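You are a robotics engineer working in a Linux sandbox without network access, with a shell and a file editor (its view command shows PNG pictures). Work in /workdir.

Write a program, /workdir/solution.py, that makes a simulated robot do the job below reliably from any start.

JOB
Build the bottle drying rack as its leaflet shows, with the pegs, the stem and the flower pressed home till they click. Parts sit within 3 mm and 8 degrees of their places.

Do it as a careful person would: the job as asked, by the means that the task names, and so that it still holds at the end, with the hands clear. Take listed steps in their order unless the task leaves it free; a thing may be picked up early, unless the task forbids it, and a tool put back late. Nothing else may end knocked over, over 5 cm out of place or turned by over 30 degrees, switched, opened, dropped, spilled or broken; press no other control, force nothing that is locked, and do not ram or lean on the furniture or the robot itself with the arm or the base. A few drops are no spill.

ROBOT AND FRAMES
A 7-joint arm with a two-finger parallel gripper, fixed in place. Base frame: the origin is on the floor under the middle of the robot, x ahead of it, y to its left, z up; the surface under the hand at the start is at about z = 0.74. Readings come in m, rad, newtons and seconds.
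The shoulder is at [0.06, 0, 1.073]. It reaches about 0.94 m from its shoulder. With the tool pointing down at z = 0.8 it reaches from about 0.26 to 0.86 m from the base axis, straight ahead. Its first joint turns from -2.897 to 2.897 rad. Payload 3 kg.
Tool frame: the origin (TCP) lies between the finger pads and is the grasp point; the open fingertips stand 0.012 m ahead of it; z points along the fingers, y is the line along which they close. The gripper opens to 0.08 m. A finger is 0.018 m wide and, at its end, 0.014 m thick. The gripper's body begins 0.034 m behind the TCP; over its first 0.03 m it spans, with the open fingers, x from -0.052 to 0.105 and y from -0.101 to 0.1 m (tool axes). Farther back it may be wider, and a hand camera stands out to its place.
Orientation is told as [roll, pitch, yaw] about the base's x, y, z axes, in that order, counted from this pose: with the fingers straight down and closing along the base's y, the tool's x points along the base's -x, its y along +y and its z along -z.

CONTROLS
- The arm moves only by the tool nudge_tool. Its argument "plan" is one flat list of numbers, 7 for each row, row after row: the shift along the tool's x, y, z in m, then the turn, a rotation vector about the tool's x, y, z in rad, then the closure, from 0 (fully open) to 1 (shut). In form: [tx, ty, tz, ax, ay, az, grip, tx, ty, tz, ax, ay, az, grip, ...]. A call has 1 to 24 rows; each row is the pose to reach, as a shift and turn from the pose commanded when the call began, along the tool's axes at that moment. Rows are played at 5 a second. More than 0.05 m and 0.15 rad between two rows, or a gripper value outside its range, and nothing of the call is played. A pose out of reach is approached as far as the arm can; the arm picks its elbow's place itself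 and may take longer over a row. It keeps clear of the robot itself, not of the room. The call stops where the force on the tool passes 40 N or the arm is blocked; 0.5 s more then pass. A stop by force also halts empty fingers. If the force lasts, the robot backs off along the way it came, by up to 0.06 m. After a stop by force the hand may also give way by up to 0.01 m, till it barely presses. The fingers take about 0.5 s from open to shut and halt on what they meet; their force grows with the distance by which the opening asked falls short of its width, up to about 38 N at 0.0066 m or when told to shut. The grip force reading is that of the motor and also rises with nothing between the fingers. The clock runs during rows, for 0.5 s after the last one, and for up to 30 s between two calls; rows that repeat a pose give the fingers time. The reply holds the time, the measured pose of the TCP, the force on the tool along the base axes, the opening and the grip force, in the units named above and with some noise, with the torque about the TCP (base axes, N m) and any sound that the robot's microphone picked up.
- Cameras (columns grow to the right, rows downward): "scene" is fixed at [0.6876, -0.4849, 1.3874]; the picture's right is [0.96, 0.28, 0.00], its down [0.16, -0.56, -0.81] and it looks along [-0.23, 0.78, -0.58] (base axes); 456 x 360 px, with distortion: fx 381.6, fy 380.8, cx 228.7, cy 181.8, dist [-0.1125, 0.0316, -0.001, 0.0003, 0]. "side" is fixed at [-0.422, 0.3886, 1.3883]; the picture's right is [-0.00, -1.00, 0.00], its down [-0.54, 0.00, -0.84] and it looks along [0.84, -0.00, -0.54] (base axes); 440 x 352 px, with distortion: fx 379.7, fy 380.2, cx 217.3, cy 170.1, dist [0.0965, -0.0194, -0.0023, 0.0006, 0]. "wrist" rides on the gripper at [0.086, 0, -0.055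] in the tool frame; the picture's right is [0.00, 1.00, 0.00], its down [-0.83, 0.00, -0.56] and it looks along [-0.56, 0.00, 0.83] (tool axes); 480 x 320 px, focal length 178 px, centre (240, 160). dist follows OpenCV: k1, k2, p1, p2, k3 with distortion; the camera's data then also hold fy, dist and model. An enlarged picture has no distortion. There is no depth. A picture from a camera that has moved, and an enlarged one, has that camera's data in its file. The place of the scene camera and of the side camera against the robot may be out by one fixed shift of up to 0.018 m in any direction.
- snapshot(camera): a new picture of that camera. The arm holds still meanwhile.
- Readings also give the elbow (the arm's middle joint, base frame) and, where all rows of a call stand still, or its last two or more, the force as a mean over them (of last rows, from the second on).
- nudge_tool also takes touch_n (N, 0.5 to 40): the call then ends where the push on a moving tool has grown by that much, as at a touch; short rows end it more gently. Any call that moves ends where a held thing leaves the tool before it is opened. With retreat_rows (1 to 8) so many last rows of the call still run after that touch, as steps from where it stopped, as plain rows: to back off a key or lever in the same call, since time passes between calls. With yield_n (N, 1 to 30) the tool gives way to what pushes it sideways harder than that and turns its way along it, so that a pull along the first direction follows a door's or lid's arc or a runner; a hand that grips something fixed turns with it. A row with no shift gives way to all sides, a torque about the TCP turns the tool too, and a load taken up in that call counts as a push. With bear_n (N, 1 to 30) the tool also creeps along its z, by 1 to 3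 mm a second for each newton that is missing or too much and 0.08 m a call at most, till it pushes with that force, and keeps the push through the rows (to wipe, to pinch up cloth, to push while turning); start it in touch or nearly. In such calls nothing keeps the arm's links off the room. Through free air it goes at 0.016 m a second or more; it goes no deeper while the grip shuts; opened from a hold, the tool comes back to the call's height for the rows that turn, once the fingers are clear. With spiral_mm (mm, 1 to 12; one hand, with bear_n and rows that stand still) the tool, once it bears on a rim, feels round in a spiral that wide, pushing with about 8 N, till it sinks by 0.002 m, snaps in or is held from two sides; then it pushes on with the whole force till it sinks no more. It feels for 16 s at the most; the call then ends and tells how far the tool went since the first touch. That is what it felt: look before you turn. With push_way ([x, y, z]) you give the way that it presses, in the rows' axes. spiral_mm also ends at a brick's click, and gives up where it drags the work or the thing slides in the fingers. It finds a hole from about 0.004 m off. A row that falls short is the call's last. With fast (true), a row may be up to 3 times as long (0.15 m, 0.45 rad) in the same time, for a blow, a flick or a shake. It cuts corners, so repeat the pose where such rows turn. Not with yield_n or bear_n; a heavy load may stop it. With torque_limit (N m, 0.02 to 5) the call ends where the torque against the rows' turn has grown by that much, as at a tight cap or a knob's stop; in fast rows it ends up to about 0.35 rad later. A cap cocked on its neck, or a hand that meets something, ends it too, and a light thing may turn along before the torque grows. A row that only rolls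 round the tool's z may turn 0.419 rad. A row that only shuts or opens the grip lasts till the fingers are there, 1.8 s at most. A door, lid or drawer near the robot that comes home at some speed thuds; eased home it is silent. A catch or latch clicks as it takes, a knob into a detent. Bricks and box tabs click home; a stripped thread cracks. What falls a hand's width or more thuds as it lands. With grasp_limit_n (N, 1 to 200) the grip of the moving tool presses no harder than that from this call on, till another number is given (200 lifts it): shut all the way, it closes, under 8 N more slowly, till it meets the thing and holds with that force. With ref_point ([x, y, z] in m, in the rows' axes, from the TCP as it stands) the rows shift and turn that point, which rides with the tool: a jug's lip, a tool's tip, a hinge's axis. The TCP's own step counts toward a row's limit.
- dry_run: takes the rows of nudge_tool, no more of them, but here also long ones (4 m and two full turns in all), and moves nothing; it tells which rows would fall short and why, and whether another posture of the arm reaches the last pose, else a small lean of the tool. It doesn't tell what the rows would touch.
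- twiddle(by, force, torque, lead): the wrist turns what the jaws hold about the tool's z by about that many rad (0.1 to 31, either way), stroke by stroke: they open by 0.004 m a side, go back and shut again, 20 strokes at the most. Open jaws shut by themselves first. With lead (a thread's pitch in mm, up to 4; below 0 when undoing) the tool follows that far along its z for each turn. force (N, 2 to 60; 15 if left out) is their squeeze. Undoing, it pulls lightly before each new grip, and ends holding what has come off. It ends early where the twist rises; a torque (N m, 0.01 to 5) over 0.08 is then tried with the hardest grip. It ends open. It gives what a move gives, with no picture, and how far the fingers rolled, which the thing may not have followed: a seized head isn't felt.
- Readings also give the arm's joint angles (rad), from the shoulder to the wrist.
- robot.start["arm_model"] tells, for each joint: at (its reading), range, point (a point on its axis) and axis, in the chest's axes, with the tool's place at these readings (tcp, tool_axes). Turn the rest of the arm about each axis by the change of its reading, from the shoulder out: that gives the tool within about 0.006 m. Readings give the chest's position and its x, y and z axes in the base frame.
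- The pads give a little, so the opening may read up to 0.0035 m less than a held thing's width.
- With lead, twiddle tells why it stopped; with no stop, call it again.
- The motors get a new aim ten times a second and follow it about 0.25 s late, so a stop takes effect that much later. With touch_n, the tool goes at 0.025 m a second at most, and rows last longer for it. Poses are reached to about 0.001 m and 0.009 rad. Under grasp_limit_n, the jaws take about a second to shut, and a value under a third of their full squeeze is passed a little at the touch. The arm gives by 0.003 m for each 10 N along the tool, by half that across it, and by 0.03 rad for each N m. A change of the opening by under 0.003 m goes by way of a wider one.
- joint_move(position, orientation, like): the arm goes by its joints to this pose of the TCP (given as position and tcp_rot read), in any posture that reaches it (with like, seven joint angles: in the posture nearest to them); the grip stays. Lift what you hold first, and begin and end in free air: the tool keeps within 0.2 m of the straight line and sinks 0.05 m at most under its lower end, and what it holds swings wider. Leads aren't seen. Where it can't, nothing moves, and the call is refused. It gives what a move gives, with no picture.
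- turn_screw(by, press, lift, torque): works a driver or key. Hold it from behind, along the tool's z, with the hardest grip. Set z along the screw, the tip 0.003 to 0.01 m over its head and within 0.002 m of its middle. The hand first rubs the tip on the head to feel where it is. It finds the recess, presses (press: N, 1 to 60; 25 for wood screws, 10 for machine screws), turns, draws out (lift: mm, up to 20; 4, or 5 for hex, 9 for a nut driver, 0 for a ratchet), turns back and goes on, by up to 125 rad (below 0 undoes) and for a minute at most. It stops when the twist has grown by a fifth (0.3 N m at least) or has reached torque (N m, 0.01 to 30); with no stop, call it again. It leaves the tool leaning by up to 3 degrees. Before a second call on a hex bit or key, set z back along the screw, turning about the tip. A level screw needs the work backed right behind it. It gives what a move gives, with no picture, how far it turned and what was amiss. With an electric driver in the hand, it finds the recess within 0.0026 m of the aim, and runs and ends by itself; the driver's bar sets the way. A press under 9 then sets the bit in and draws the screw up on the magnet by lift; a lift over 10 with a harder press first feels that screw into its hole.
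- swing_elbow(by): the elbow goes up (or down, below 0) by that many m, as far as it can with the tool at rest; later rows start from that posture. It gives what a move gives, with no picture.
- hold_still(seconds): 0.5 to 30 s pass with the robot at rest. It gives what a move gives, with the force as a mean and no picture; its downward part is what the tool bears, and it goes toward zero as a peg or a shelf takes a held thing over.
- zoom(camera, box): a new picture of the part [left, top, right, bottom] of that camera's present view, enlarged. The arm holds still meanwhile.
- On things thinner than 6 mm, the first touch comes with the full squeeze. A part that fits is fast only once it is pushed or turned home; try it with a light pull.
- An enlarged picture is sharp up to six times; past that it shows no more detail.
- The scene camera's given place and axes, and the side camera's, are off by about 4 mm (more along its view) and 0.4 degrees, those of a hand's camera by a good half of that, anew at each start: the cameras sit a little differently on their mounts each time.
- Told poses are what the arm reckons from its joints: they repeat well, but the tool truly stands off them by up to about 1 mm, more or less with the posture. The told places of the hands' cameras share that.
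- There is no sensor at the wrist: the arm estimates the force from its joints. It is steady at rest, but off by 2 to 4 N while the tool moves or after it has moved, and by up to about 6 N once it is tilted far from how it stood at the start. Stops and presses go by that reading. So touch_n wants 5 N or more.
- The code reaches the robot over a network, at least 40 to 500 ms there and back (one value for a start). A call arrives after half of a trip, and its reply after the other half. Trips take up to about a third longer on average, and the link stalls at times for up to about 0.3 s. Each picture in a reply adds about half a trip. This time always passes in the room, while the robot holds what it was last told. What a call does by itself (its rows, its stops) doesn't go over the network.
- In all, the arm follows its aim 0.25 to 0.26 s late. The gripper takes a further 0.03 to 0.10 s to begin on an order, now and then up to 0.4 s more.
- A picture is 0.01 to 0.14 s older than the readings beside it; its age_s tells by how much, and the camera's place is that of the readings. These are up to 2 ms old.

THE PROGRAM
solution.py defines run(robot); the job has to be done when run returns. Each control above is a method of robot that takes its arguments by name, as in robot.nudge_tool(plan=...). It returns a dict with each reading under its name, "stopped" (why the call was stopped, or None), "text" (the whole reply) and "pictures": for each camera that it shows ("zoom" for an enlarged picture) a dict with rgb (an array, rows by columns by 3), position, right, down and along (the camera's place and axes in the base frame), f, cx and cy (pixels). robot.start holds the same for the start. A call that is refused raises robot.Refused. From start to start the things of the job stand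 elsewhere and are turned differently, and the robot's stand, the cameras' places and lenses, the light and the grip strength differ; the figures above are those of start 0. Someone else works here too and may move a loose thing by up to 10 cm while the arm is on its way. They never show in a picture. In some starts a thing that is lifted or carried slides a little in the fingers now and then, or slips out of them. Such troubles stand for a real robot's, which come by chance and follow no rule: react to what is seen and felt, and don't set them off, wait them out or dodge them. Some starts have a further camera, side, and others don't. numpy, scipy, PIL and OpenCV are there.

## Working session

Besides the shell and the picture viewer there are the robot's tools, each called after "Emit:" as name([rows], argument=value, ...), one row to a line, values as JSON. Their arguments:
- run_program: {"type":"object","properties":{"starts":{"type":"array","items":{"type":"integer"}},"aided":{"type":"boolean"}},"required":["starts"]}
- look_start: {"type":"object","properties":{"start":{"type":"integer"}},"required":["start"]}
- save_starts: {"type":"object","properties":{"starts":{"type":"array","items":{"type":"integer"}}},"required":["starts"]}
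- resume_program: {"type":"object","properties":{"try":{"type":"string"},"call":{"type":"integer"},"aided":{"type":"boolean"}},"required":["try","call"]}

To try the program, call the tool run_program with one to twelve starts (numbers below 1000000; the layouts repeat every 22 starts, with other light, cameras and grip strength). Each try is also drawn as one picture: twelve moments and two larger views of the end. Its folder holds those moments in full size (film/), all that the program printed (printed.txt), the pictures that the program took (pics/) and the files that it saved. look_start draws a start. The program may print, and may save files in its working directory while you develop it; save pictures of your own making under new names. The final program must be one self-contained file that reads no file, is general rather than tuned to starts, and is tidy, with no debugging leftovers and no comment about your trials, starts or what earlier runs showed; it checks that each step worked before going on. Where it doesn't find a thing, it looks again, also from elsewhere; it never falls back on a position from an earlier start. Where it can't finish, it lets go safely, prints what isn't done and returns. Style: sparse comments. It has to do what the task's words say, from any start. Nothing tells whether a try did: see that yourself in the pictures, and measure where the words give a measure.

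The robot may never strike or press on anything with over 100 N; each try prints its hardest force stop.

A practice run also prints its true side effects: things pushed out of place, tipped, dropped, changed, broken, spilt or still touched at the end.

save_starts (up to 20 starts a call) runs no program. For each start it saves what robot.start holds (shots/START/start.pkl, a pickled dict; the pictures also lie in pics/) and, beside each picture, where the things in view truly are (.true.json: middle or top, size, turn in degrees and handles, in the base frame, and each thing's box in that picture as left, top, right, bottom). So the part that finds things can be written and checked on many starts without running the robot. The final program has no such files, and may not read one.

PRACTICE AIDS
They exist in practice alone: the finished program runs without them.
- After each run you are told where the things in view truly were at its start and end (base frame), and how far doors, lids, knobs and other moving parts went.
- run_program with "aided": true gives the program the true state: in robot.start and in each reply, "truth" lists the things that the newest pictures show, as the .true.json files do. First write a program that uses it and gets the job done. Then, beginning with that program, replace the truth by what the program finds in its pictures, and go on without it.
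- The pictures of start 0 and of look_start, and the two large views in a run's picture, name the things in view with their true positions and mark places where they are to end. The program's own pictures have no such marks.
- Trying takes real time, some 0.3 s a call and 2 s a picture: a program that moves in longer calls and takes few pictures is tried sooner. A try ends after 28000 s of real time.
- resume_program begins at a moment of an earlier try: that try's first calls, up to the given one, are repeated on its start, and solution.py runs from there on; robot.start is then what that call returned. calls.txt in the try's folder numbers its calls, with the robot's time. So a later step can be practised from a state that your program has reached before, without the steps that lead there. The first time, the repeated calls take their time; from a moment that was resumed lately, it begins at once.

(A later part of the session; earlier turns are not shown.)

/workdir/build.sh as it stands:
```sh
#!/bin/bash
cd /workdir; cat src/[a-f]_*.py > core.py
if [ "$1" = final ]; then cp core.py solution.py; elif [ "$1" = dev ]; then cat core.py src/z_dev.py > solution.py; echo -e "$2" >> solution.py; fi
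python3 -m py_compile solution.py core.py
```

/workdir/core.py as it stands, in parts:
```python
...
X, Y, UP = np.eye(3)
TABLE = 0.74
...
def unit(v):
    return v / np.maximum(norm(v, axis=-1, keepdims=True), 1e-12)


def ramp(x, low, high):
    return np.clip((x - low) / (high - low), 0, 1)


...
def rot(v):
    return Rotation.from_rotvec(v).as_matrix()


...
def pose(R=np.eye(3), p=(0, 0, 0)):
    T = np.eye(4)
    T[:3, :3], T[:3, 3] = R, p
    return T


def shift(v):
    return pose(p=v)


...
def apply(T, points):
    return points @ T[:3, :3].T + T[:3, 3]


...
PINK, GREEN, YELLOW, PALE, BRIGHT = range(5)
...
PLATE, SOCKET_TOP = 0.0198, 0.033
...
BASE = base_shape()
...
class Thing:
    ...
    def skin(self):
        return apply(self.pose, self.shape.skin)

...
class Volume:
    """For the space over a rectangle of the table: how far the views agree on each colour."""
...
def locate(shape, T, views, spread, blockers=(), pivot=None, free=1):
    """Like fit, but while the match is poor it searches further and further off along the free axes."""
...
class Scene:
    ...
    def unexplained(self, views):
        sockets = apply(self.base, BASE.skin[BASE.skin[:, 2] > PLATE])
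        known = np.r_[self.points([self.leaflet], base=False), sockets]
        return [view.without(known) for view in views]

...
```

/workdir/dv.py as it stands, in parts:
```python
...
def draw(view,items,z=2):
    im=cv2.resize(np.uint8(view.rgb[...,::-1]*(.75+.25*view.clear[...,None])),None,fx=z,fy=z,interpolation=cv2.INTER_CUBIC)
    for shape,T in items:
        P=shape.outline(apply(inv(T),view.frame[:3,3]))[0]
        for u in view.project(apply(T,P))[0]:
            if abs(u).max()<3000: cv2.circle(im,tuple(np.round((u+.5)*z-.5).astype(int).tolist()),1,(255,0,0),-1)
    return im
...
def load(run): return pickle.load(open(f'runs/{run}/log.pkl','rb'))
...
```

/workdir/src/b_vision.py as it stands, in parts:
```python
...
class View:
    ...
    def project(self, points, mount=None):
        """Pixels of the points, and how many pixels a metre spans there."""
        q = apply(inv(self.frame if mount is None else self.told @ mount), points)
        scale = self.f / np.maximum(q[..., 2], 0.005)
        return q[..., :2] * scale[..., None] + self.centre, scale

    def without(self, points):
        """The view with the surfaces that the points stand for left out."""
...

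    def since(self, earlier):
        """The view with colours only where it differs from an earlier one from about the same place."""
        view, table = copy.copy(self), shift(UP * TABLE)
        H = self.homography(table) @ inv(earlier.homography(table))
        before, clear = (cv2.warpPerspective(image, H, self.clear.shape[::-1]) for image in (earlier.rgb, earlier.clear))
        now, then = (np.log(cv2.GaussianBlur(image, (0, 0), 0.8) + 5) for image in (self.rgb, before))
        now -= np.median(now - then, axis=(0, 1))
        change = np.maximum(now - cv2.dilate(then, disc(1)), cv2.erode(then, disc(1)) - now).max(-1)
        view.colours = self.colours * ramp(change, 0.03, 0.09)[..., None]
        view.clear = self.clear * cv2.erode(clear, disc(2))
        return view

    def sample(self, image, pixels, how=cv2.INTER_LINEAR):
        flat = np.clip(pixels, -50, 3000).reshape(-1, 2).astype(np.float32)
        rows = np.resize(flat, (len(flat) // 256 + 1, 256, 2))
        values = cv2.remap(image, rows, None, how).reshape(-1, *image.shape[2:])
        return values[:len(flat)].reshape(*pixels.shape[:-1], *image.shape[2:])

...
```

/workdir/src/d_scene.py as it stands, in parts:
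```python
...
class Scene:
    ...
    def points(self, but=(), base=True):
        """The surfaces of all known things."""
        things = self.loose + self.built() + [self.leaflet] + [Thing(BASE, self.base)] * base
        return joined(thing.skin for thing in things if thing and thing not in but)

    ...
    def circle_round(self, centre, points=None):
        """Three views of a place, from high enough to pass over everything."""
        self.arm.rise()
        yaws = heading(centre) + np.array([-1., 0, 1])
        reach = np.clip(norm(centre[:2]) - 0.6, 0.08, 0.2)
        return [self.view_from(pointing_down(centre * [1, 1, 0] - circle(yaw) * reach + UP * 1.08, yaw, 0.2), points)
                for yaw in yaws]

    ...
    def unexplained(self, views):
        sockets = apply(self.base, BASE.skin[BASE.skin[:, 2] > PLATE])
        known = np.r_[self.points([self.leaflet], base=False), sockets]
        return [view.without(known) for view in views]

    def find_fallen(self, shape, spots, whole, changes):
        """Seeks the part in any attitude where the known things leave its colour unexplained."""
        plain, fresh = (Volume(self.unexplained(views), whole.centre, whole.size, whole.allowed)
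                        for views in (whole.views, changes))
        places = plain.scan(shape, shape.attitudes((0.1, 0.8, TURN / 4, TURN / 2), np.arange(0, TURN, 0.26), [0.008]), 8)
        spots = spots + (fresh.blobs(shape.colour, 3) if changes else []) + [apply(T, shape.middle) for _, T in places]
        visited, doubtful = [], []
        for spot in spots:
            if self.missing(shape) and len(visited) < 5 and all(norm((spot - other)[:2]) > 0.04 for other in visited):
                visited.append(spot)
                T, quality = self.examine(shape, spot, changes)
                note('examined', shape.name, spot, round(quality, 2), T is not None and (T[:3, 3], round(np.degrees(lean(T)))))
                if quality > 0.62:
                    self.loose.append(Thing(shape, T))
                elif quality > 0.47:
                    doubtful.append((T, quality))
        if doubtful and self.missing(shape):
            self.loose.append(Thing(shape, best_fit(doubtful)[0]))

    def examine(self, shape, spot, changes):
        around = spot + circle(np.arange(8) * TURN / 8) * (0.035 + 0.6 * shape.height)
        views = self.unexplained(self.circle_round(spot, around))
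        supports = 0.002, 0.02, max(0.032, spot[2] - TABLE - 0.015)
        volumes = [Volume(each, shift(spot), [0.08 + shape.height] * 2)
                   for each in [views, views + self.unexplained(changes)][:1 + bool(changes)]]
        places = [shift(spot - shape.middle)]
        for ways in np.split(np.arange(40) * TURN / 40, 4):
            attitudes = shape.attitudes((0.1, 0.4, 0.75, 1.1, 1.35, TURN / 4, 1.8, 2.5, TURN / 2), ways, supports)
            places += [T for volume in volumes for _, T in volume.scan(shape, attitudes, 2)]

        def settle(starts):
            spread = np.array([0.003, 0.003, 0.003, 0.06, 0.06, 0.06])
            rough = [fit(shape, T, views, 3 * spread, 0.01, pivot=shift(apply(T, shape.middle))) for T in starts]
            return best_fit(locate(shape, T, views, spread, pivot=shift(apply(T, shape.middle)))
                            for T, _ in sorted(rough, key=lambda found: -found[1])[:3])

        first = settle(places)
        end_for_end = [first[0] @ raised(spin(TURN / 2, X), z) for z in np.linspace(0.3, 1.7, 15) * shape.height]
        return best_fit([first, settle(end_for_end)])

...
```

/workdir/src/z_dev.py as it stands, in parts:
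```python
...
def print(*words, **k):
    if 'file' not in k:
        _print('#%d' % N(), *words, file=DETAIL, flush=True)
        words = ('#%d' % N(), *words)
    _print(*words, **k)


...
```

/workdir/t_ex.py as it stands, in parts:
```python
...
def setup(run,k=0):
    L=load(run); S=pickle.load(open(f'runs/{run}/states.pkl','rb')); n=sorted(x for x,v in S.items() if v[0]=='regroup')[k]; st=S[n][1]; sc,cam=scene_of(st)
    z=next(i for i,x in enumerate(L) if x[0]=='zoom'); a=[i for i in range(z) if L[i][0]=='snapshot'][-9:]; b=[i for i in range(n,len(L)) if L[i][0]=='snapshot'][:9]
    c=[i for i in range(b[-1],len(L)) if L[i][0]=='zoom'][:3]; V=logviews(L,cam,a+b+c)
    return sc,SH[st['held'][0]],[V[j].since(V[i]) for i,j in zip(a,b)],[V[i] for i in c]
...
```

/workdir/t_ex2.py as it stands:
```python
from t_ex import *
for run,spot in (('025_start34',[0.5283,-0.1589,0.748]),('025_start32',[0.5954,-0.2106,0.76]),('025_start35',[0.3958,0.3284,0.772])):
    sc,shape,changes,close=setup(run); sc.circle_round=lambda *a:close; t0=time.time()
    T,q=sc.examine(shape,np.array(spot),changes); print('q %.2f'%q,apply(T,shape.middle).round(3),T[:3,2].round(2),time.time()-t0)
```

```bash
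cd /workdir && ./build.sh && cat t_chg.py && timeout 500 python3 t_ex.py; cat runs/025_start34/detail.txt | tail -30
```

```text
from dv import *
import sys,time
SH={s.name:s for s in (HOOP,POT,SHORT,TALL,STEM,WIDE,SLEEVE,NARROW,FLOWER)}
def scene_of(st):
    sc=Scene(None); sc.base=st['base']; sc.leaflet=Thing(LEAFLET,st['leaflet']); sc.doubt=st['doubt']; sc.loose=[Thing(SH[n],T) for n,T in st['loose']]
    for x,f in zip(sc.seats,st['filled']): x.filled=f
    cam=Camera(dict(f=1,rgb=np.zeros((2,2,3)))); cam.f,cam.size,cam.mount,cam.grey=st['cam']
    return sc,cam
def sweeps(L):
    idx=[i for i,(n,k,r) in enumerate(L) if n=='snapshot']; out=[]; run=[]
    for i in idx:
        if run and any(L[j][0]=='zoom' for j in range(run[-1],i)) or run and i-run[-1]>4: 
            if len(run)>=9: out.append(run[-9:])
            run=[]
        run.append(i)
    if len(run)>=9: out.append(run[-9:])
    return out
if __name__=='__main__':
  ims=[]
  for run in sys.argv[1:]:
    L=load(run); S=pickle.load(open(f'runs/{run}/states.pkl','rb')); n=min(k for k,v in S.items() if v[0]=='regroup' and k>100 and k!=299 and v[1]['held'] and v[1]['held'][0]!='stem'); sc,cam=scene_of(S[n][1]); shape=SH[S[n][1]['held'][0]]
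    sw=sweeps(L); a=sw[0]; b=[x for x in sw if x[0]>n][0]; V=logviews(L,cam,a+b); print(run,n,shape.name,L[n][2]['position'],a,b)
    views=[V[j].since(V[i]).without(sc.known()) for i,j in zip(a,b)]
    t0=time.time(); vol=Volume(views,spin(heading(sc.base[:3,3]))@shift(X*.56),(.85,1.5)); sc.map_table(vol); print(np.round(vol.blobs(shape.colour,5),3),time.time()-t0)
    for k in (2,): ims+=[np.uint8(views[k].rgb[...,::-1]),np.uint8(255*(views[k].colours[...,shape.colour]*.8+.2*(1-views[k].clear)))[...,None].repeat(3,2)]
  cv2.imwrite('v/a.png',np.vstack([np.hstack(ims[i:i+2]) for i in range(0,len(ims),2)]))
#80      fit059 stem q 0.30 reach 0.024 d(tool) [-1.1 -7.9 -0.6] mm rot [-5.4 -1.8 18.9] deg z 0.7664
#80      fit060 stem q 0.30 reach 0.003 d(tool) [ 0.5 -0.2  0.2] mm rot [-0. -0. -0.] deg z 0.7662
#80      fit061 stem q 0.12 reach 0.003 d(tool) [ 0.4 -0.1  0.7] mm rot [-0.9 -1.4 -1. ] deg z 0.7441
#80      fit062 stem q 0.31 reach 0.007 d(tool) [-2.6 -9.5 -0.6] mm rot [-5.6 -0.2 10.1] deg z 0.7440
#80      fit063 stem q 0.31 reach 0.003 d(tool) [-0.2  0.   0.1] mm rot [0.  0.2 0.1] deg z 0.7442
#80      fit064 stem q 0.32 reach 0.014 d(tool) [-2.8 -9.5 -0.4] mm rot [-5.5  0.  10.3] deg z 0.7443
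#80      fit065 stem q 0.32 reach 0.003 d(tool) [-0.  -0.   0.1] mm rot [-0.  0. -0.] deg z 0.7442
#80      fit066 stem q 0.30 reach 0.024 d(tool) [-8.5 -1.4 -9.2] mm rot [-0.5  7.7 15.1] deg z 0.7675
#80      fit067 stem q 0.33 reach 0.003 d(tool) [-1.4 -1.7  2.2] mm rot [-0.1  2.   1.5] deg z 0.7677
#80      fit068 stem q 0.24 reach 0.003 d(tool) [ 2.5  4.3 -2.7] mm rot [-1.9 -3.5  0.5] deg z 0.7614
#80      fit069 stem q 0.23 reach 0.007 d(tool) [ 9.   4.6 -5.6] mm rot [-1.5 -2.1  2. ] deg z 0.7629
#80      fit070 stem q 0.23 reach 0.003 d(tool) [ 0.4  0.1 -0.4] mm rot [0.1 0.4 0.2] deg z 0.7628
#80      fit071 stem q 0.24 reach 0.014 d(tool) [ 12.5   6.1 -10. ] mm rot [0.2 2.2 4.8] deg z 0.7599
#80      fit072 stem q 0.23 reach 0.003 d(tool) [ 0.1 -0.2  0.2] mm rot [-0.1 -0.3 -0.2] deg z 0.7603
#80      fit073 stem q 0.55 reach 0.024 d(tool) [ -5.7  -5.7 -17.9] mm rot [-0.3 -0.1  3.4] deg z 0.7681
#80      fit074 stem q 0.55 reach 0.003 d(tool) [-0.  0.  0.] mm rot [-0. -0.  0.] deg z 0.7682
#80    examined stem [ 0.5283 -0.1589  0.748 ] 0.55 (array([ 0.5595, -0.114 ,  0.7682]), 90)
#80 ~~~~~~~~~~^^^^^^^^^^^^^^^^^^^^^^^^^^^^^^^^^^^^^^^^^^^^^^^^^^^^^^^^^^^^^^^^^^^^^^^^^^^^
  File "solution.py", line 966, in take_stock
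    self.seek(volume, changes, former)
    ~~~~~~~~~^^^^^^^^^^^^^^^^^^^^^^^^^
  File "solution.py", line 983, in seek
    self.find_fallen(shape, spots[shape], volume, changes)
    ~~~~~~~~~~~~~~~~^^^^^^^^^^^^^^^^^^^^^^^^^^^^^^^^^^^^^^
  File "solution.py", line 1041, in find_fallen
    doubtful += [(T, quality)] * (0.47 < quality <= 0.62)
                ~~~~~~~~~~~~~~~^~~~~~~~~~~~~~~~~~~~~~~~~~
TypeError: can't multiply sequence by non-int of type 'numpy.bool'

#80 calls 81 real 278 s sim 162.3 {'nudge_tool': 165, 'snapshot': 28, 'zoom': 11}Traceback (most recent call last):
  File "/workdir/t_ex.py", line 11, in <module>
    att=shape.attitudes((0.1, 0.4, 0.75, 1.1, 1.35, TURN / 4, 1.9, 2.5, TURN / 2), 0.16, (.002,.02,.032)); size=[0.08+shape.height]*2
  File "/workdir/core.py", line 224, in attitudes
    turned = [spin(way) @ spin(tilt, Y) @ spin(roll) for tilt in tilts for way in ways for roll in self.turns(0.5)]
                                                                                  ^^^^
TypeError: 'float' object is not iterable
```

```bash
cd /workdir && cat > t_ex3.py <<'E'
from t_ex import *
sc,shape,changes,close=setup('025_start34')
ax=unit(np.array([.43,.9,0])); mid=np.array([0.559,-0.115,0.769])
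R=rot(np.cross(UP,ax)*np.pi/2); T=pose(R,mid-ax*shape.height/2)
views=sc.unexplained(close)
for s in (1,-1):
    T=pose(rot(np.cross(UP,s*ax)*np.pi/2),mid-s*ax*shape.height/2)
    T,q=locate(shape,T,views,[0.003,0.003,0.003,0.06,0.06,0.06],pivot=shift(mid)); print(q,apply(T,shape.middle),T[:3,2])
    if s==1: T1=T
ims=[draw(v,[(shape,T1)],1) for v in views]+[np.uint8(255*(v.colours[...,PALE]*v.clear))[...,None].repeat(3,2) for v in views]
print([i.shape for i in ims])
cv2.imwrite('v/a.png',np.vstack([np.hstack(ims[:3]),np.hstack(ims[3:])]))
E
python3 t_ex3.py
```

```text
0.7334839642261836 [ 0.5587 -0.1152  0.7685] [0.4293 0.9031 0.0142]
0.36924602107472165 [ 0.5585 -0.1154  0.7683] [-0.4346 -0.9006 -0.0044]
[(320, 480, 3), (320, 480, 3), (320, 480, 3), (320, 480, 3), (320, 480, 3), (320, 480, 3)]
```

View /workdir/v/a.png

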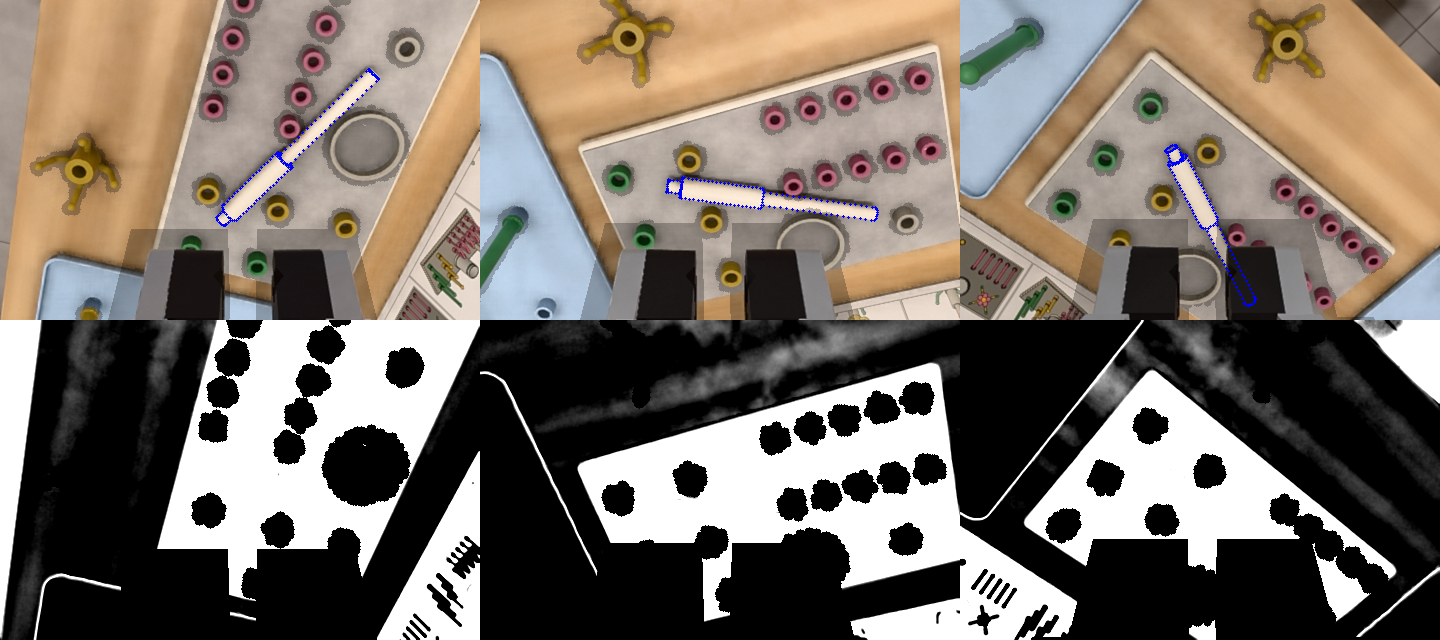

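```bash
cd /workdir && python3 - <<'E'
import re
p='src/b_vision.py'; s=open(p).read()
s=s.replace('''    def since(self, earlier):''','''    def against(self, plate):
        """The view in which, on the grey plate that the points cover, only what is brighter counts as pale."""
        view, (pixels, scale) = copy.copy(self), self.project(plate)
        pixels = pixels[scale < self.f / 0.05]
        seen = self.sample(self.clear, pixels) > 0.99
        if seen.sum() > 10:
            green = self.rgb[..., 1]
            grey = ramp(green / np.median(self.sample(green, pixels[seen])), 1.22, 1.08)
            view.colours = self.colours.copy()
            view.colours[..., PALE] *= 1 - grey * cv2.fillConvexPoly(0 * grey, cv2.convexHull(np.int32(pixels)), 1)
        return view

    def since(self, earlier):''')
open(p,'w').write(s)
p='src/d_scene.py'; s=open(p).read()
s=s.replace('''        sockets = apply(self.base, BASE.skin[BASE.skin[:, 2] > PLATE])
        known = np.r_[self.points([self.leaflet], base=False), sockets]
        return [view.without(known) for view in views]''','''        base, sockets = apply(self.base, BASE.skin), BASE.skin[:, 2] > PLATE
        known = np.r_[self.points([self.leaflet], base=False), base[sockets]]
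        return [view.without(known).against(base[~sockets]) for view in views]''')
open(p,'w').write(s)
E
./build.sh && python3 t_ex3.py && python3 t_ex2.py
```

```text
0.5026313879912927 [ 0.5589 -0.1149  0.7686] [0.4313 0.9022 0.0059]
0.23862513384289716 [ 0.5584 -0.1155  0.7685] [-0.435  -0.9004 -0.0072]
[(320, 480, 3), (320, 480, 3), (320, 480, 3), (320, 480, 3), (320, 480, 3), (320, 480, 3)]
q 0.50 [ 0.559 -0.115  0.769] [0.43 0.9  0.01] 8.2748863697052
q 0.71 [ 0.565 -0.15   0.767] [-0.44  0.89  0.13] 7.324217319488525
q 0.85 [0.388 0.294 0.769] [ 0.24  0.97 -0.01] 14.20742130279541
```

View /workdir/v/a.png

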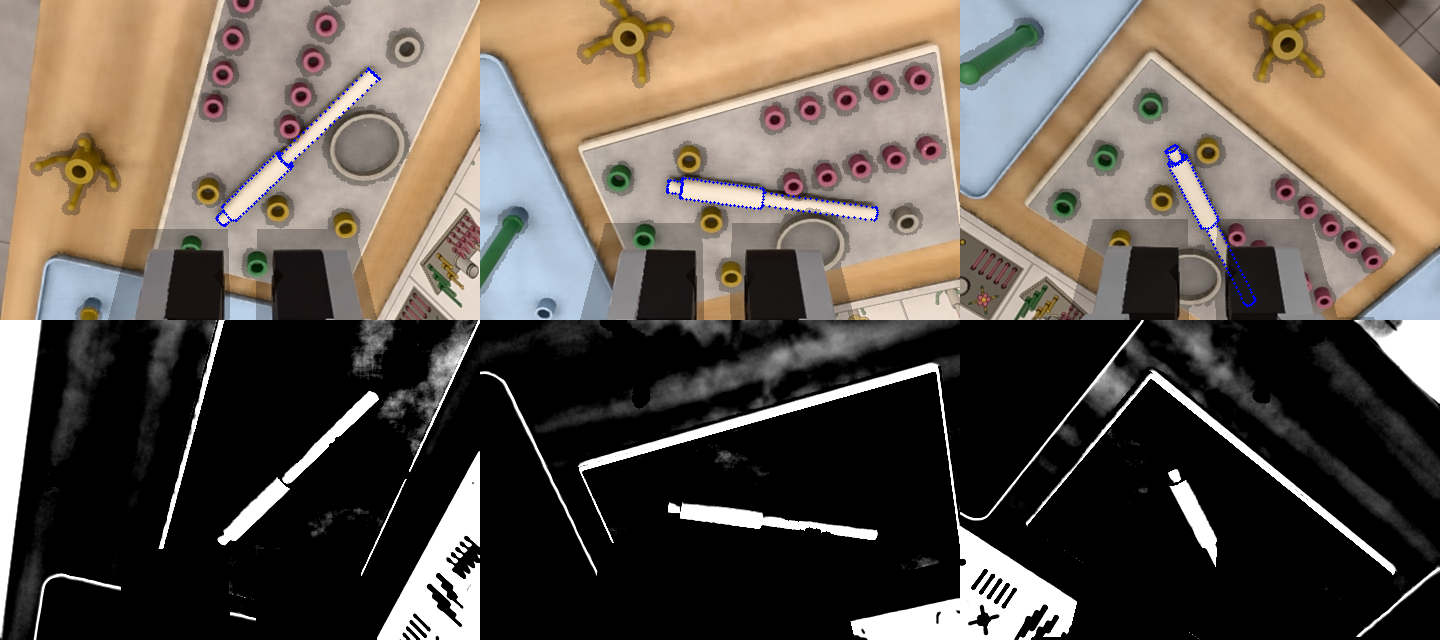

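```bash
cd /workdir && python3 - <<'E'
p='src/d_scene.py'; s=open(p).read()
s=s.replace('''        base, sockets = apply(self.base, BASE.skin), BASE.skin[:, 2] > PLATE
        known = np.r_[self.points([self.leaflet], base=False), base[sockets]]
        return [view.without(known).against(base[~sockets]) for view in views]''','''        sockets = apply(self.base, BASE.skin[BASE.skin[:, 2] > PLATE])
        known = np.r_[self.points([self.leaflet], base=False), sockets]
        return [view.without(known) for view in views]

    def leftover(self, views, *region):
        plate = apply(self.base, BASE.skin[BASE.skin[:, 2] <= PLATE])
        return Volume([view.against(plate) for view in self.unexplained(views)], *region)''')
s=s.replace('''        plain, fresh = (Volume(self.unexplained(views), whole.centre, whole.size, whole.allowed)
                        for views in (whole.views, changes))''','''        plain, fresh = (self.leftover(views, whole.centre, whole.size, whole.allowed) for views in (whole.views, changes))''')
s=s.replace('''        views = self.unexplained(self.circle_round(spot, around))
        supports = 0.002, 0.02, max(0.032, spot[2] - TABLE - 0.015)
        volumes = [Volume(each, shift(spot), [0.08 + shape.height] * 2)
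                   for each in [views, views + self.unexplained(changes)][:1 + bool(changes)]]''','''        close = self.circle_round(spot, around)
        views = self.unexplained(close)
        supports = 0.002, 0.02, max(0.032, spot[2] - TABLE - 0.015)
        volumes = [self.leftover(each, shift(spot), [0.08 + shape.height] * 2)
                   for each in [close, [*close, *changes]][:1 + bool(changes)]]''')
open(p,'w').write(s)
E
./build.sh && python3 t_ex2.py; python3 - <<'E'
import pickle
for s in (32,34,35):
    L=pickle.load(open(f'/workdir/runs/025_start{s}/log.pkl','rb'))
    print([l for l in open(f'/workdir/runs/025_start{s}/detail.txt') if 'DROP' in l])
E
```

```text
q 0.74 [ 0.559 -0.115  0.769] [0.43 0.9  0.01] 7.249824047088623
q 0.72 [ 0.565 -0.15   0.767] [-0.44  0.89  0.13] 6.799311399459839
q 0.85 [0.388 0.294 0.769] [ 0.24  0.97 -0.01] 14.078672885894775
['#50 DROPPED stem [ 0.5692 -0.1894  0.9868] width 0.0\n']
['#51 DROPPED stem [ 0.6192 -0.1388  0.9863] width 0.0\n']
['#51 DROPPED hoop [0.3912 0.2457 0.8861] width 0.0\n']
```

```bash
cd /workdir && ./build.sh dev "MAXSET=8; MAXT=1200"
```

```text
(no output)
```

Emit:
run_program(starts=[24,29,36,37,38,39,40,41], aided=true)

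```text
start 24: the program ran to its end; ended at 40 s after 27 calls; force stops 0; side effects: none; picture: runs/026_start24/film.png
truly, at the start (base frame, m): drying rack base middle [0.193, -0.504, 0.756], turned -42.0 degrees; plate hoop middle [0.446, -0.088, 0.782], turned -135.0 degrees; plate hoop middle [0.414, -0.12, 0.782], turned -135.0 degrees; plate hoop middle [0.383, -0.152, 0.782], turned -135.0 degrees; plate hoop middle [0.351, -0.184, 0.782], turned -135.0 degrees; plate hoop middle [0.319, -0.216, 0.782], turned -135.0 degrees; wide branch ring middle [0.553, -0.181, 0.761], turned 33.0 degrees; narrow branch ring middle [0.598, -0.28, 0.761], turned 166.0 degrees; spacer sleeve middle [0.559, -0.058, 0.76], turned 18.0 degrees; spoon pot middle [0.002, -0.851, 0.784], turned 48.0 degrees; short bottle peg middle [-0.021, -0.554, 0.788], turned -137.0 degrees; short bottle peg middle [-0.138, -0.662, 0.788], turned -137.0 degrees; short bottle peg middle [-0.012, -0.681, 0.788], turned -137.0 degrees; tall bottle peg middle [-0.08, -0.608, 0.811], turned -137.0 degrees; tall bottle peg middle [0.047, -0.627, 0.811], turned -137.0 degrees; tall bottle peg middle [-0.07, -0.736, 0.811], turned -137.0 degrees
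truly, at the end (base frame, m): drying rack base middle [0.193, -0.504, 0.756], turned -42.0 degrees; plate hoop middle [0.446, -0.088, 0.782], turned -135.0 degrees; plate hoop middle [0.414, -0.12, 0.782], turned -135.0 degrees; plate hoop middle [0.383, -0.152, 0.782], turned -135.0 degrees; plate hoop middle [0.351, -0.184, 0.782], turned -135.0 degrees; plate hoop middle [0.319, -0.216, 0.782], turned -135.0 degrees; wide branch ring middle [0.553, -0.181, 0.761], turned 33.0 degrees; narrow branch ring middle [0.598, -0.28, 0.761], turned 166.0 degrees; spacer sleeve middle [0.559, -0.058, 0.76], turned 18.0 degrees; spoon pot middle [0.002, -0.851, 0.784], turned 48.0 degrees; short bottle peg middle [-0.021, -0.554, 0.788], turned -137.0 degrees; short bottle peg middle [-0.138, -0.662, 0.788], turned -137.0 degrees; short bottle peg middle [-0.012, -0.681, 0.788], turned -137.0 degrees; tall bottle peg middle [-0.08, -0.608, 0.811], turned -137.0 degrees; tall bottle peg middle [0.047, -0.627, 0.811], turned -137.0 degrees; tall bottle peg middle [-0.07, -0.736, 0.811], turned -137.0 degrees
#27 Traceback (most recent call last):
  File "solution.py", line 1846, in run
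    b.scene.begin()
    ~~~~~~~~~~~~~^^
  File "solution.py", line 928, in begin
    self.first_views = views = self.sweep()
                               ~~~~~~~~~~^^
  File "solution.py", line 938, in sweep
    return [self.view_from(tool) for tool in arcs]
            ~~~~~~~~~~~~~~^^^^^^
  File "solution.py", line 904, in view_from
    self.arm.move(tool)
    ~~~~~~~~~~~~~^^^^^^
  File "solution.py", line 794, in move
    raise Setback(stopped)
<run_path>.Setback: the place is out of reach

#27 calls 28 real 58 s sim 39.8 {'nudge_tool': 36, 'snapshot': 14, 'joint_move': 4}

start 29: the program ran to its end; ended at 628 s after 378 calls; force stops 0; side effects: none; picture: runs/026_start29/film.png
truly, at the start (base frame, m): drying rack base middle [0.49, 0.403, 0.756], turned -125.0 degrees; plate hoop middle [0.113, 0.623, 0.782], turned -45.0 degrees; plate hoop middle [0.145, 0.591, 0.782], turned -45.0 degrees; plate hoop middle [0.177, 0.559, 0.782], turned -45.0 degrees; plate hoop middle [0.209, 0.528, 0.782], turned -45.0 degrees; plate hoop middle [0.241, 0.496, 0.782], turned -45.0 degrees; wide branch ring middle [0.415, 0.735, 0.757], turned 164.0 degrees; narrow branch ring middle [0.244, 0.778, 0.761], turned -59.0 degrees; spacer sleeve middle [0.282, 0.728, 0.764], turned 7.0 degrees; spoon pot middle [0.857, 0.307, 0.78], turned -135.0 degrees; short bottle peg middle [0.571, 0.138, 0.788], turned -46.0 degrees; short bottle peg middle [0.684, 0.024, 0.788], turned -46.0 degrees; short bottle peg middle [0.699, 0.151, 0.788], turned -46.0 degrees; tall bottle peg middle [0.627, 0.081, 0.811], turned -46.0 degrees; tall bottle peg middle [0.643, 0.208, 0.811], turned -46.0 degrees; tall bottle peg middle [0.755, 0.094, 0.811],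 turned -46.0 degrees
truly, at the end (base frame, m): drying rack base middle [0.489, 0.403, 0.756], turned -126.0 degrees; plate hoop middle [0.528, 0.54, 0.797], turned 55.0 degrees; plate hoop middle [0.511, 0.516, 0.797], turned -124.0 degrees; plate hoop middle [0.494, 0.492, 0.797], turned 55.0 degrees; plate hoop middle [0.476, 0.467, 0.797], turned -125.0 degrees; plate hoop middle [0.459, 0.442, 0.797], turned 55.0 degrees; wide branch ring middle [0.592, 0.458, 0.862], turned 145.0 degrees; narrow branch ring middle [0.592, 0.458, 0.928], turned -126.0 degrees; spacer sleeve middle [0.593, 0.458, 0.891], turned -65.0 degrees; spoon pot middle [0.542, 0.383, 0.799], turned 40.0 degrees; short bottle peg middle [0.399, 0.388, 0.803], turned 10.0 degrees; short bottle peg middle [0.452, 0.35, 0.803], turned -29.0 degrees; short bottle peg middle [0.505, 0.312, 0.803], turned -51.0 degrees; tall bottle peg middle [0.414, 0.297, 0.826], turned -51.0 degrees; tall bottle peg middle [0.361, 0.335, 0.826], turned -31.0 degrees; tall bottle peg middle [0.467, 0.259, 0.826], turned -51.0 degrees
#378 built
#378 calls 379 real 1122 s sim 627.4 {'nudge_tool': 936, 'snapshot': 46, 'zoom': 58}

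start 36: the program ran to its end; ended at 632 s after 382 calls; force stops 0; side effects: none; picture: runs/026_start36/film.png
truly, at the start (base frame, m): drying rack base middle [0.465, 0.311, 0.756], turned 125.0 degrees; plate hoop middle [0.124, 0.552, 0.782], turned -45.0 degrees; plate hoop middle [0.155, 0.52, 0.782], turned -45.0 degrees; plate hoop middle [0.187, 0.489, 0.782], turned -45.0 degrees; plate hoop middle [0.219, 0.457, 0.782], turned -45.0 degrees; plate hoop middle [0.251, 0.425, 0.782], turned -45.0 degrees; wide branch ring middle [0.242, 0.669, 0.761], turned 145.0 degrees; narrow branch ring middle [0.318, 0.554, 0.761], turned -98.0 degrees; spacer sleeve middle [0.069, 0.624, 0.76], turned -168.0 degrees; spoon pot middle [0.814, 0.074, 0.784], turned -128.0 degrees; short bottle peg middle [0.583, 0.071, 0.788], turned -44.0 degrees; short bottle peg middle [0.699, -0.04, 0.788], turned -44.0 degrees; short bottle peg middle [0.71, 0.087, 0.788], turned -44.0 degrees; tall bottle peg middle [0.641, 0.016, 0.811], turned -44.0 degrees; tall bottle peg middle [0.653, 0.143, 0.811], turned -44.0 degrees; tall bottle peg middle [0.768, 0.032, 0.811], turned -44.0 degrees
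truly, at the end (base frame, m): drying rack base middle [0.465, 0.311, 0.756], turned 125.0 degrees; plate hoop middle [0.581, 0.227, 0.797], turned -55.0 degrees; plate hoop middle [0.564, 0.252, 0.797], turned -54.0 degrees; plate hoop middle [0.547, 0.277, 0.797], turned -55.0 degrees; plate hoop middle [0.53, 0.301, 0.797], turned -54.0 degrees; plate hoop middle [0.513, 0.326, 0.797], turned -54.0 degrees; wide branch ring middle [0.482, 0.195, 0.862], turned 35.0 degrees; narrow branch ring middle [0.481, 0.195, 0.928], turned -146.0 degrees; spacer sleeve middle [0.482, 0.194, 0.891], turned 104.0 degrees; spoon pot middle [0.428, 0.267, 0.799], turned -17.0 degrees; short bottle peg middle [0.482, 0.402, 0.803], turned 57.0 degrees; short bottle peg middle [0.375, 0.328, 0.803], turned -44.0 degrees; short bottle peg middle [0.428, 0.364, 0.803], turned -94.0 degrees; tall bottle peg middle [0.392, 0.418, 0.826], turned 16.0 degrees; tall bottle peg middle [0.445, 0.455, 0.826], turned -24.0 degrees; tall bottle peg middle [0.338, 0.382, 0.826], turned 16.0 degrees
#382 built
#382 calls 383 real 1181 s sim 632.1 {'nudge_tool': 990, 'snapshot': 47, 'zoom': 63}

start 37: the program ran to its end; ended at 791 s after 470 calls; force stops 0; side effects: none; picture: runs/026_start37/film.png
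truly, at the start (base frame, m): drying rack base middle [0.443, 0.285, 0.756], turned -52.0 degrees; plate hoop middle [0.088, 0.517, 0.782], turned -45.0 degrees; plate hoop middle [0.12, 0.485, 0.782], turned -45.0 degrees; plate hoop middle [0.152, 0.453, 0.782], turned -45.0 degrees; plate hoop middle [0.184, 0.421, 0.782], turned -45.0 degrees; plate hoop middle [0.216, 0.39, 0.782], turned -45.0 degrees; wide branch ring middle [0.046, 0.618, 0.757], turned 134.0 degrees; narrow branch ring middle [0.283, 0.445, 0.761], turned 23.0 degrees; spacer sleeve middle [0.279, 0.583, 0.764], turned -29.0 degrees; spoon pot middle [0.805, 0.074, 0.784], turned -3.0 degrees; short bottle peg middle [0.557, 0.046, 0.788], turned -44.0 degrees; short bottle peg middle [0.671, -0.066, 0.788], turned -44.0 degrees; short bottle peg middle [0.684, 0.061, 0.788], turned -44.0 degrees; tall bottle peg middle [0.614, -0.01, 0.811], turned -44.0 degrees; tall bottle peg middle [0.627, 0.117, 0.811], turned -44.0 degrees; tall bottle peg middle [0.741, 0.005, 0.811], turned -44.0 degrees
truly, at the end (base frame, m): drying rack base middle [0.443, 0.285, 0.756], turned -52.0 degrees; plate hoop middle [0.323, 0.363, 0.797], turned 129.0 degrees; plate hoop middle [0.341, 0.339, 0.797], turned -51.0 degrees; plate hoop middle [0.359, 0.316, 0.797], turned 129.0 degrees; plate hoop middle [0.378, 0.292, 0.797], turned 129.0 degrees; plate hoop middle [0.396, 0.268, 0.797], turned -51.0 degrees; wide branch ring middle [0.42, 0.4, 0.862], turned 37.0 degrees; narrow branch ring middle [0.42, 0.4, 0.928], turned -53.0 degrees; spacer sleeve middle [0.42, 0.401, 0.891], turned -56.0 degrees; spoon pot middle [0.477, 0.33, 0.799], turned -107.0 degrees; short bottle peg middle [0.432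, 0.194, 0.803], turned 52.0 degrees; short bottle peg middle [0.534, 0.274, 0.803], turned 139.0 degrees; short bottle peg middle [0.483, 0.234, 0.803], turned -90.0 degrees; tall bottle peg middle [0.522, 0.183, 0.826], turned -40.0 degrees; tall bottle peg middle [0.471, 0.143, 0.826], turned -60.0 degrees; tall bottle peg middle [0.574, 0.222, 0.826], turned -40.0 degrees
#340 narrow ring: the narrow ring is not where it was
#394 flower: the hand met something at the flower
#423 flower: the hand met something at the flower
#470 built
#470 calls 471 real 1364 s sim 791.4 {'nudge_tool': 1123, 'snapshot': 76, 'zoom': 64}

start 38: the program ran to its end; ended at 611 s after 359 calls; force stops 0; side effects: none; picture: runs/026_start38/film.png
truly, at the start (base frame, m): drying rack base middle [0.432, 0.411, 0.756], turned -48.0 degrees; plate hoop middle [0.053, 0.631, 0.782], turned -46.0 degrees; plate hoop middle [0.084, 0.599, 0.782], turned -46.0 degrees; plate hoop middle [0.115, 0.566, 0.782], turned -46.0 degrees; plate hoop middle [0.146, 0.533, 0.782], turned -46.0 degrees; plate hoop middle [0.177, 0.501, 0.782], turned -46.0 degrees; wide branch ring middle [0.091, 0.798, 0.757], turned -157.0 degrees; narrow branch ring middle [0.016, 0.714, 0.757], turned -166.0 degrees; spacer sleeve middle [0.194, 0.681, 0.764], turned 23.0 degrees; spoon pot middle [0.722, 0.222, 0.784], turned -148.0 degrees; short bottle peg middle [0.524, 0.163, 0.788], turned -45.0 degrees; short bottle peg middle [0.636, 0.049, 0.788], turned -45.0 degrees; short bottle peg middle [0.651, 0.177, 0.788], turned -45.0 degrees; tall bottle peg middle [0.58, 0.106, 0.811], turned -45.0 degrees; tall bottle peg middle [0.594, 0.233, 0.811], turned -45.0 degrees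; tall bottle peg middle [0.707, 0.12, 0.811], turned -45.0 degrees
truly, at the end (base frame, m): drying rack base middle [0.432, 0.411, 0.756], turned -49.0 degrees; plate hoop middle [0.306, 0.481, 0.797], turned -48.0 degrees; plate hoop middle [0.326, 0.459, 0.797], turned -48.0 degrees; plate hoop middle [0.346, 0.436, 0.797], turned -48.0 degrees; plate hoop middle [0.366, 0.413, 0.797], turned -48.0 degrees; plate hoop middle [0.386, 0.39, 0.797], turned -48.0 degrees; wide branch ring middle [0.401, 0.524, 0.862], turned 131.0 degrees; narrow branch ring middle [0.402, 0.524, 0.928], turned 131.0 degrees; spacer sleeve middle [0.402, 0.524, 0.891], turned 1.0 degrees; spoon pot middle [0.464, 0.459, 0.799], turned 161.0 degrees; short bottle peg middle [0.426, 0.319, 0.803], turned 54.0 degrees; short bottle peg middle [0.525, 0.405, 0.803], turned 142.0 degrees; short bottle peg middle [0.475, 0.363, 0.803], turned -88.0 degrees; tall bottle peg middle [0.517, 0.313, 0.828], turned -47.0 degrees; tall bottle peg middle [0.469, 0.271, 0.826], turned -47.0 degrees; tall bottle peg middle [0.567, 0.356, 0.826], turned -47.0 degrees
#359 built
#359 calls 360 real 1089 s sim 610.6 {'nudge_tool': 910, 'snapshot': 56, 'zoom': 65}

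start 39: the program ran to its end; ended at 726 s after 398 calls; force stops 0; side effects: none; picture: runs/026_start39/film.png
truly, at the start (base frame, m): drying rack base middle [0.494, 0.354, 0.756], turned -45.0 degrees; plate hoop middle [0.116, 0.564, 0.782], turned -44.0 degrees; plate hoop middle [0.149, 0.533, 0.782], turned -44.0 degrees; plate hoop middle [0.181, 0.502, 0.782], turned -44.0 degrees; plate hoop middle [0.214, 0.471, 0.782], turned -44.0 degrees; plate hoop middle [0.246, 0.44, 0.782], turned -44.0 degrees; wide branch ring middle [0.192, 0.67, 0.761], turned 85.0 degrees; narrow branch ring middle [0.338, 0.277, 0.757], turned -113.0 degrees; spacer sleeve middle [0.301, 0.671, 0.764], turned 23.0 degrees; spoon pot middle [0.881, 0.111, 0.784], turned -68.0 degrees; short bottle peg middle [0.598, 0.078, 0.788], turned -45.0 degrees; short bottle peg middle [0.712, -0.035, 0.788], turned -45.0 degrees; short bottle peg middle [0.726, 0.092, 0.788], turned -45.0 degrees; tall bottle peg middle [0.655, 0.021, 0.811], turned -45.0 degrees; tall bottle peg middle [0.669, 0.148, 0.811], turned -45.0 degrees; tall bottle peg middle [0.782, 0.035, 0.811], turned -45.0 degrees
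truly, at the end (base frame, m): drying rack base middle [0.494, 0.354, 0.756], turned -45.0 degrees; plate hoop middle [0.364, 0.416, 0.797], turned -44.0 degrees; plate hoop middle [0.385, 0.394, 0.797], turned -44.0 degrees; plate hoop middle [0.407, 0.373, 0.797], turned -44.0 degrees; plate hoop middle [0.429, 0.351, 0.797], turned -44.0 degrees; plate hoop middle [0.449, 0.33, 0.797], turned -44.0 degrees; wide branch ring middle [0.456, 0.465, 0.862], turned 135.0 degrees; narrow branch ring middle [0.456, 0.465, 0.928], turned -135.0 degrees; spacer sleeve middle [0.456, 0.465, 0.891], turned 3.0 degrees; spoon pot middle [0.523, 0.404, 0.799], turned 112.0 degrees; short bottle peg middle [0.494, 0.262, 0.803], turned 56.0 degrees; short bottle peg middle [0.586, 0.354, 0.803], turned 144.0 degrees; short bottle peg middle [0.54, 0.308, 0.803], turned -87.0 degrees; tall bottle peg middle [0.586, 0.262, 0.826], turned -37.0 degrees; tall bottle peg middle [0.54, 0.216, 0.826], turned -55.0 degrees; tall bottle peg middle [0.632, 0.308, 0.826], turned -47.0 degrees
#398 built
#398 calls 399 real 1298 s sim 725.5 {'nudge_tool': 1088, 'snapshot': 59, 'zoom': 82}

start 40: the program ran to its end; ended at 605 s after 313 calls; force stops 0; side effects: none; picture: runs/026_start40/film.png
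truly, at the start (base frame, m): drying rack base middle [0.58, -0.148, 0.756], turned -88.0 degrees; plate hoop middle [0.478, 0.253, 0.782], turned -90.0 degrees; plate hoop middle [0.478, 0.208, 0.782], turned -90.0 degrees; plate hoop middle [0.478, 0.163, 0.782], turned -90.0 degrees; plate hoop middle [0.478, 0.118, 0.782], turned -90.0 degrees; plate hoop middle [0.478, 0.073, 0.782], turned -90.0 degrees; wide branch ring middle [0.803, 0.222, 0.757], turned -153.0 degrees; narrow branch ring middle [0.802, 0.103, 0.757], turned 117.0 degrees; spacer sleeve middle [0.554, 0.086, 0.764], turned -133.0 degrees; spoon pot middle [0.769, -0.5, 0.78], turned -103.0 degrees; short bottle peg middle [0.465, -0.419, 0.788], turned -89.0 degrees; short bottle peg middle [0.467, -0.579, 0.788], turned -89.0 degrees; short bottle peg middle [0.566, -0.498, 0.788], turned -89.0 degrees; tall bottle peg middle [0.466, -0.499, 0.811], turned -89.0 degrees; tall bottle peg middle [0.565, -0.418, 0.811], turned -89.0 degrees; tall bottle peg middle [0.567, -0.578, 0.811], turned -89.0 degrees
truly, at the end (base frame, m): drying rack base middle [0.58, -0.148, 0.756], turned -88.0 degrees; plate hoop middle [0.528, -0.015, 0.797], turned -87.0 degrees; plate hoop middle [0.529, -0.046, 0.797], turned -88.0 degrees; plate hoop middle [0.53, -0.075, 0.797], turned -87.0 degrees; plate hoop middle [0.531, -0.105, 0.797], turned -87.0 degrees; plate hoop middle [0.532, -0.135, 0.797], turned -87.0 degrees; wide branch ring middle [0.803, 0.222, 0.757], turned -153.0 degrees; narrow branch ring middle [0.802, 0.103, 0.757], turned 117.0 degrees; spacer sleeve middle [0.554, 0.086, 0.764], turned -133.0 degrees; spoon pot middle [0.769, -0.5, 0.78], turned -103.0 degrees; short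 bottle peg middle [0.465, -0.419, 0.788], turned -89.0 degrees; short bottle peg middle [0.467, -0.579, 0.788], turned -89.0 degrees; short bottle peg middle [0.566, -0.498, 0.788], turned -89.0 degrees; tall bottle peg middle [0.466, -0.499, 0.811], turned -89.0 degrees; tall bottle peg middle [0.565, -0.418, 0.811], turned -89.0 degrees; tall bottle peg middle [0.567, -0.578, 0.811], turned -89.0 degrees
#141 pot: no pot is within reach
#164 pot: no pot is within reach
#185 pot: no pot is within reach
#206 pot: no pot is within reach
#227 pot: no pot is within reach
#248 pot: no pot is within reach
#269 pot: no pot is within reach
#292 pot: no pot is within reach
#313 ENOUGH no pot is within reach
#313 calls 314 real 974 s sim 605.1 {'nudge_tool': 602, 'snapshot': 105, 'joint_move': 12, 'zoom': 24}

start 41: the program ran to its end; ended at 903 s after 491 calls; force stops 0; side effects: none; picture: runs/026_start41/film.png
truly, at the start (base frame, m): drying rack base middle [0.422, -0.09, 0.756], turned 165.0 degrees; plate hoop middle [0.328, 0.353, 0.782], turned -90.0 degrees; plate hoop middle [0.328, 0.308, 0.782], turned -90.0 degrees; plate hoop middle [0.328, 0.263, 0.782], turned -90.0 degrees; plate hoop middle [0.328, 0.218, 0.782], turned -90.0 degrees; plate hoop middle [0.328, 0.173, 0.782], turned -90.0 degrees; wide branch ring middle [0.517, 0.28, 0.761], turned 106.0 degrees; narrow branch ring middle [0.549, 0.113, 0.758], turned 152.0 degrees; spacer sleeve middle [0.447, 0.147, 0.764], turned -20.0 degrees; spoon pot middle [0.698, -0.335, 0.78], turned 82.0 degrees; short bottle peg middle [0.318, -0.305, 0.788], turned -90.0 degrees; short bottle peg middle [0.318, -0.465, 0.788], turned -90.0 degrees; short bottle peg middle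 [0.418, -0.385, 0.788], turned -90.0 degrees; tall bottle peg middle [0.318, -0.385, 0.811], turned -90.0 degrees; tall bottle peg middle [0.418, -0.305, 0.811], turned -90.0 degrees; tall bottle peg middle [0.418, -0.465, 0.811], turned -90.0 degrees
truly, at the end (base frame, m): drying rack base middle [0.422, -0.09, 0.756], turned 165.0 degrees; plate hoop middle [0.565, -0.08, 0.797], turned -14.0 degrees; plate hoop middle [0.537, -0.072, 0.797], turned -15.0 degrees; plate hoop middle [0.507, -0.064, 0.797], turned -14.0 degrees; plate hoop middle [0.478, -0.056, 0.797], turned -14.0 degrees; plate hoop middle [0.448, -0.048, 0.797], turned -15.0 degrees; wide branch ring middle [0.51, -0.168, 0.862], turned 75.0 degrees; narrow branch ring middle [0.509, -0.168, 0.928], turned 165.0 degrees; spacer sleeve middle [0.51, -0.168, 0.891], turned -69.0 degrees; spoon pot middle [0.421, -0.148, 0.799], turned 69.0 degrees; short bottle peg middle [0.377, -0.011, 0.803], turned -143.0 degrees; short bottle peg middle [0.342, -0.136, 0.803], turned -13.0 degrees; short bottle peg middle [0.36, -0.074, 0.803], turned 157.0 degrees; tall bottle peg middle [0.297, -0.056, 0.826], turned -53.0 degrees; tall bottle peg middle [0.279, -0.119, 0.826], turned 76.0 degrees; tall bottle peg middle [0.314, 0.007, 0.826], turned -24.0 degrees
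#370 flower: the hand met something at the flower
#400 flower: the hand met something at the flower
#491 built
#491 calls 492 real 1507 s sim 902.2 {'nudge_tool': 1263, 'snapshot': 83, 'zoom': 82}
```

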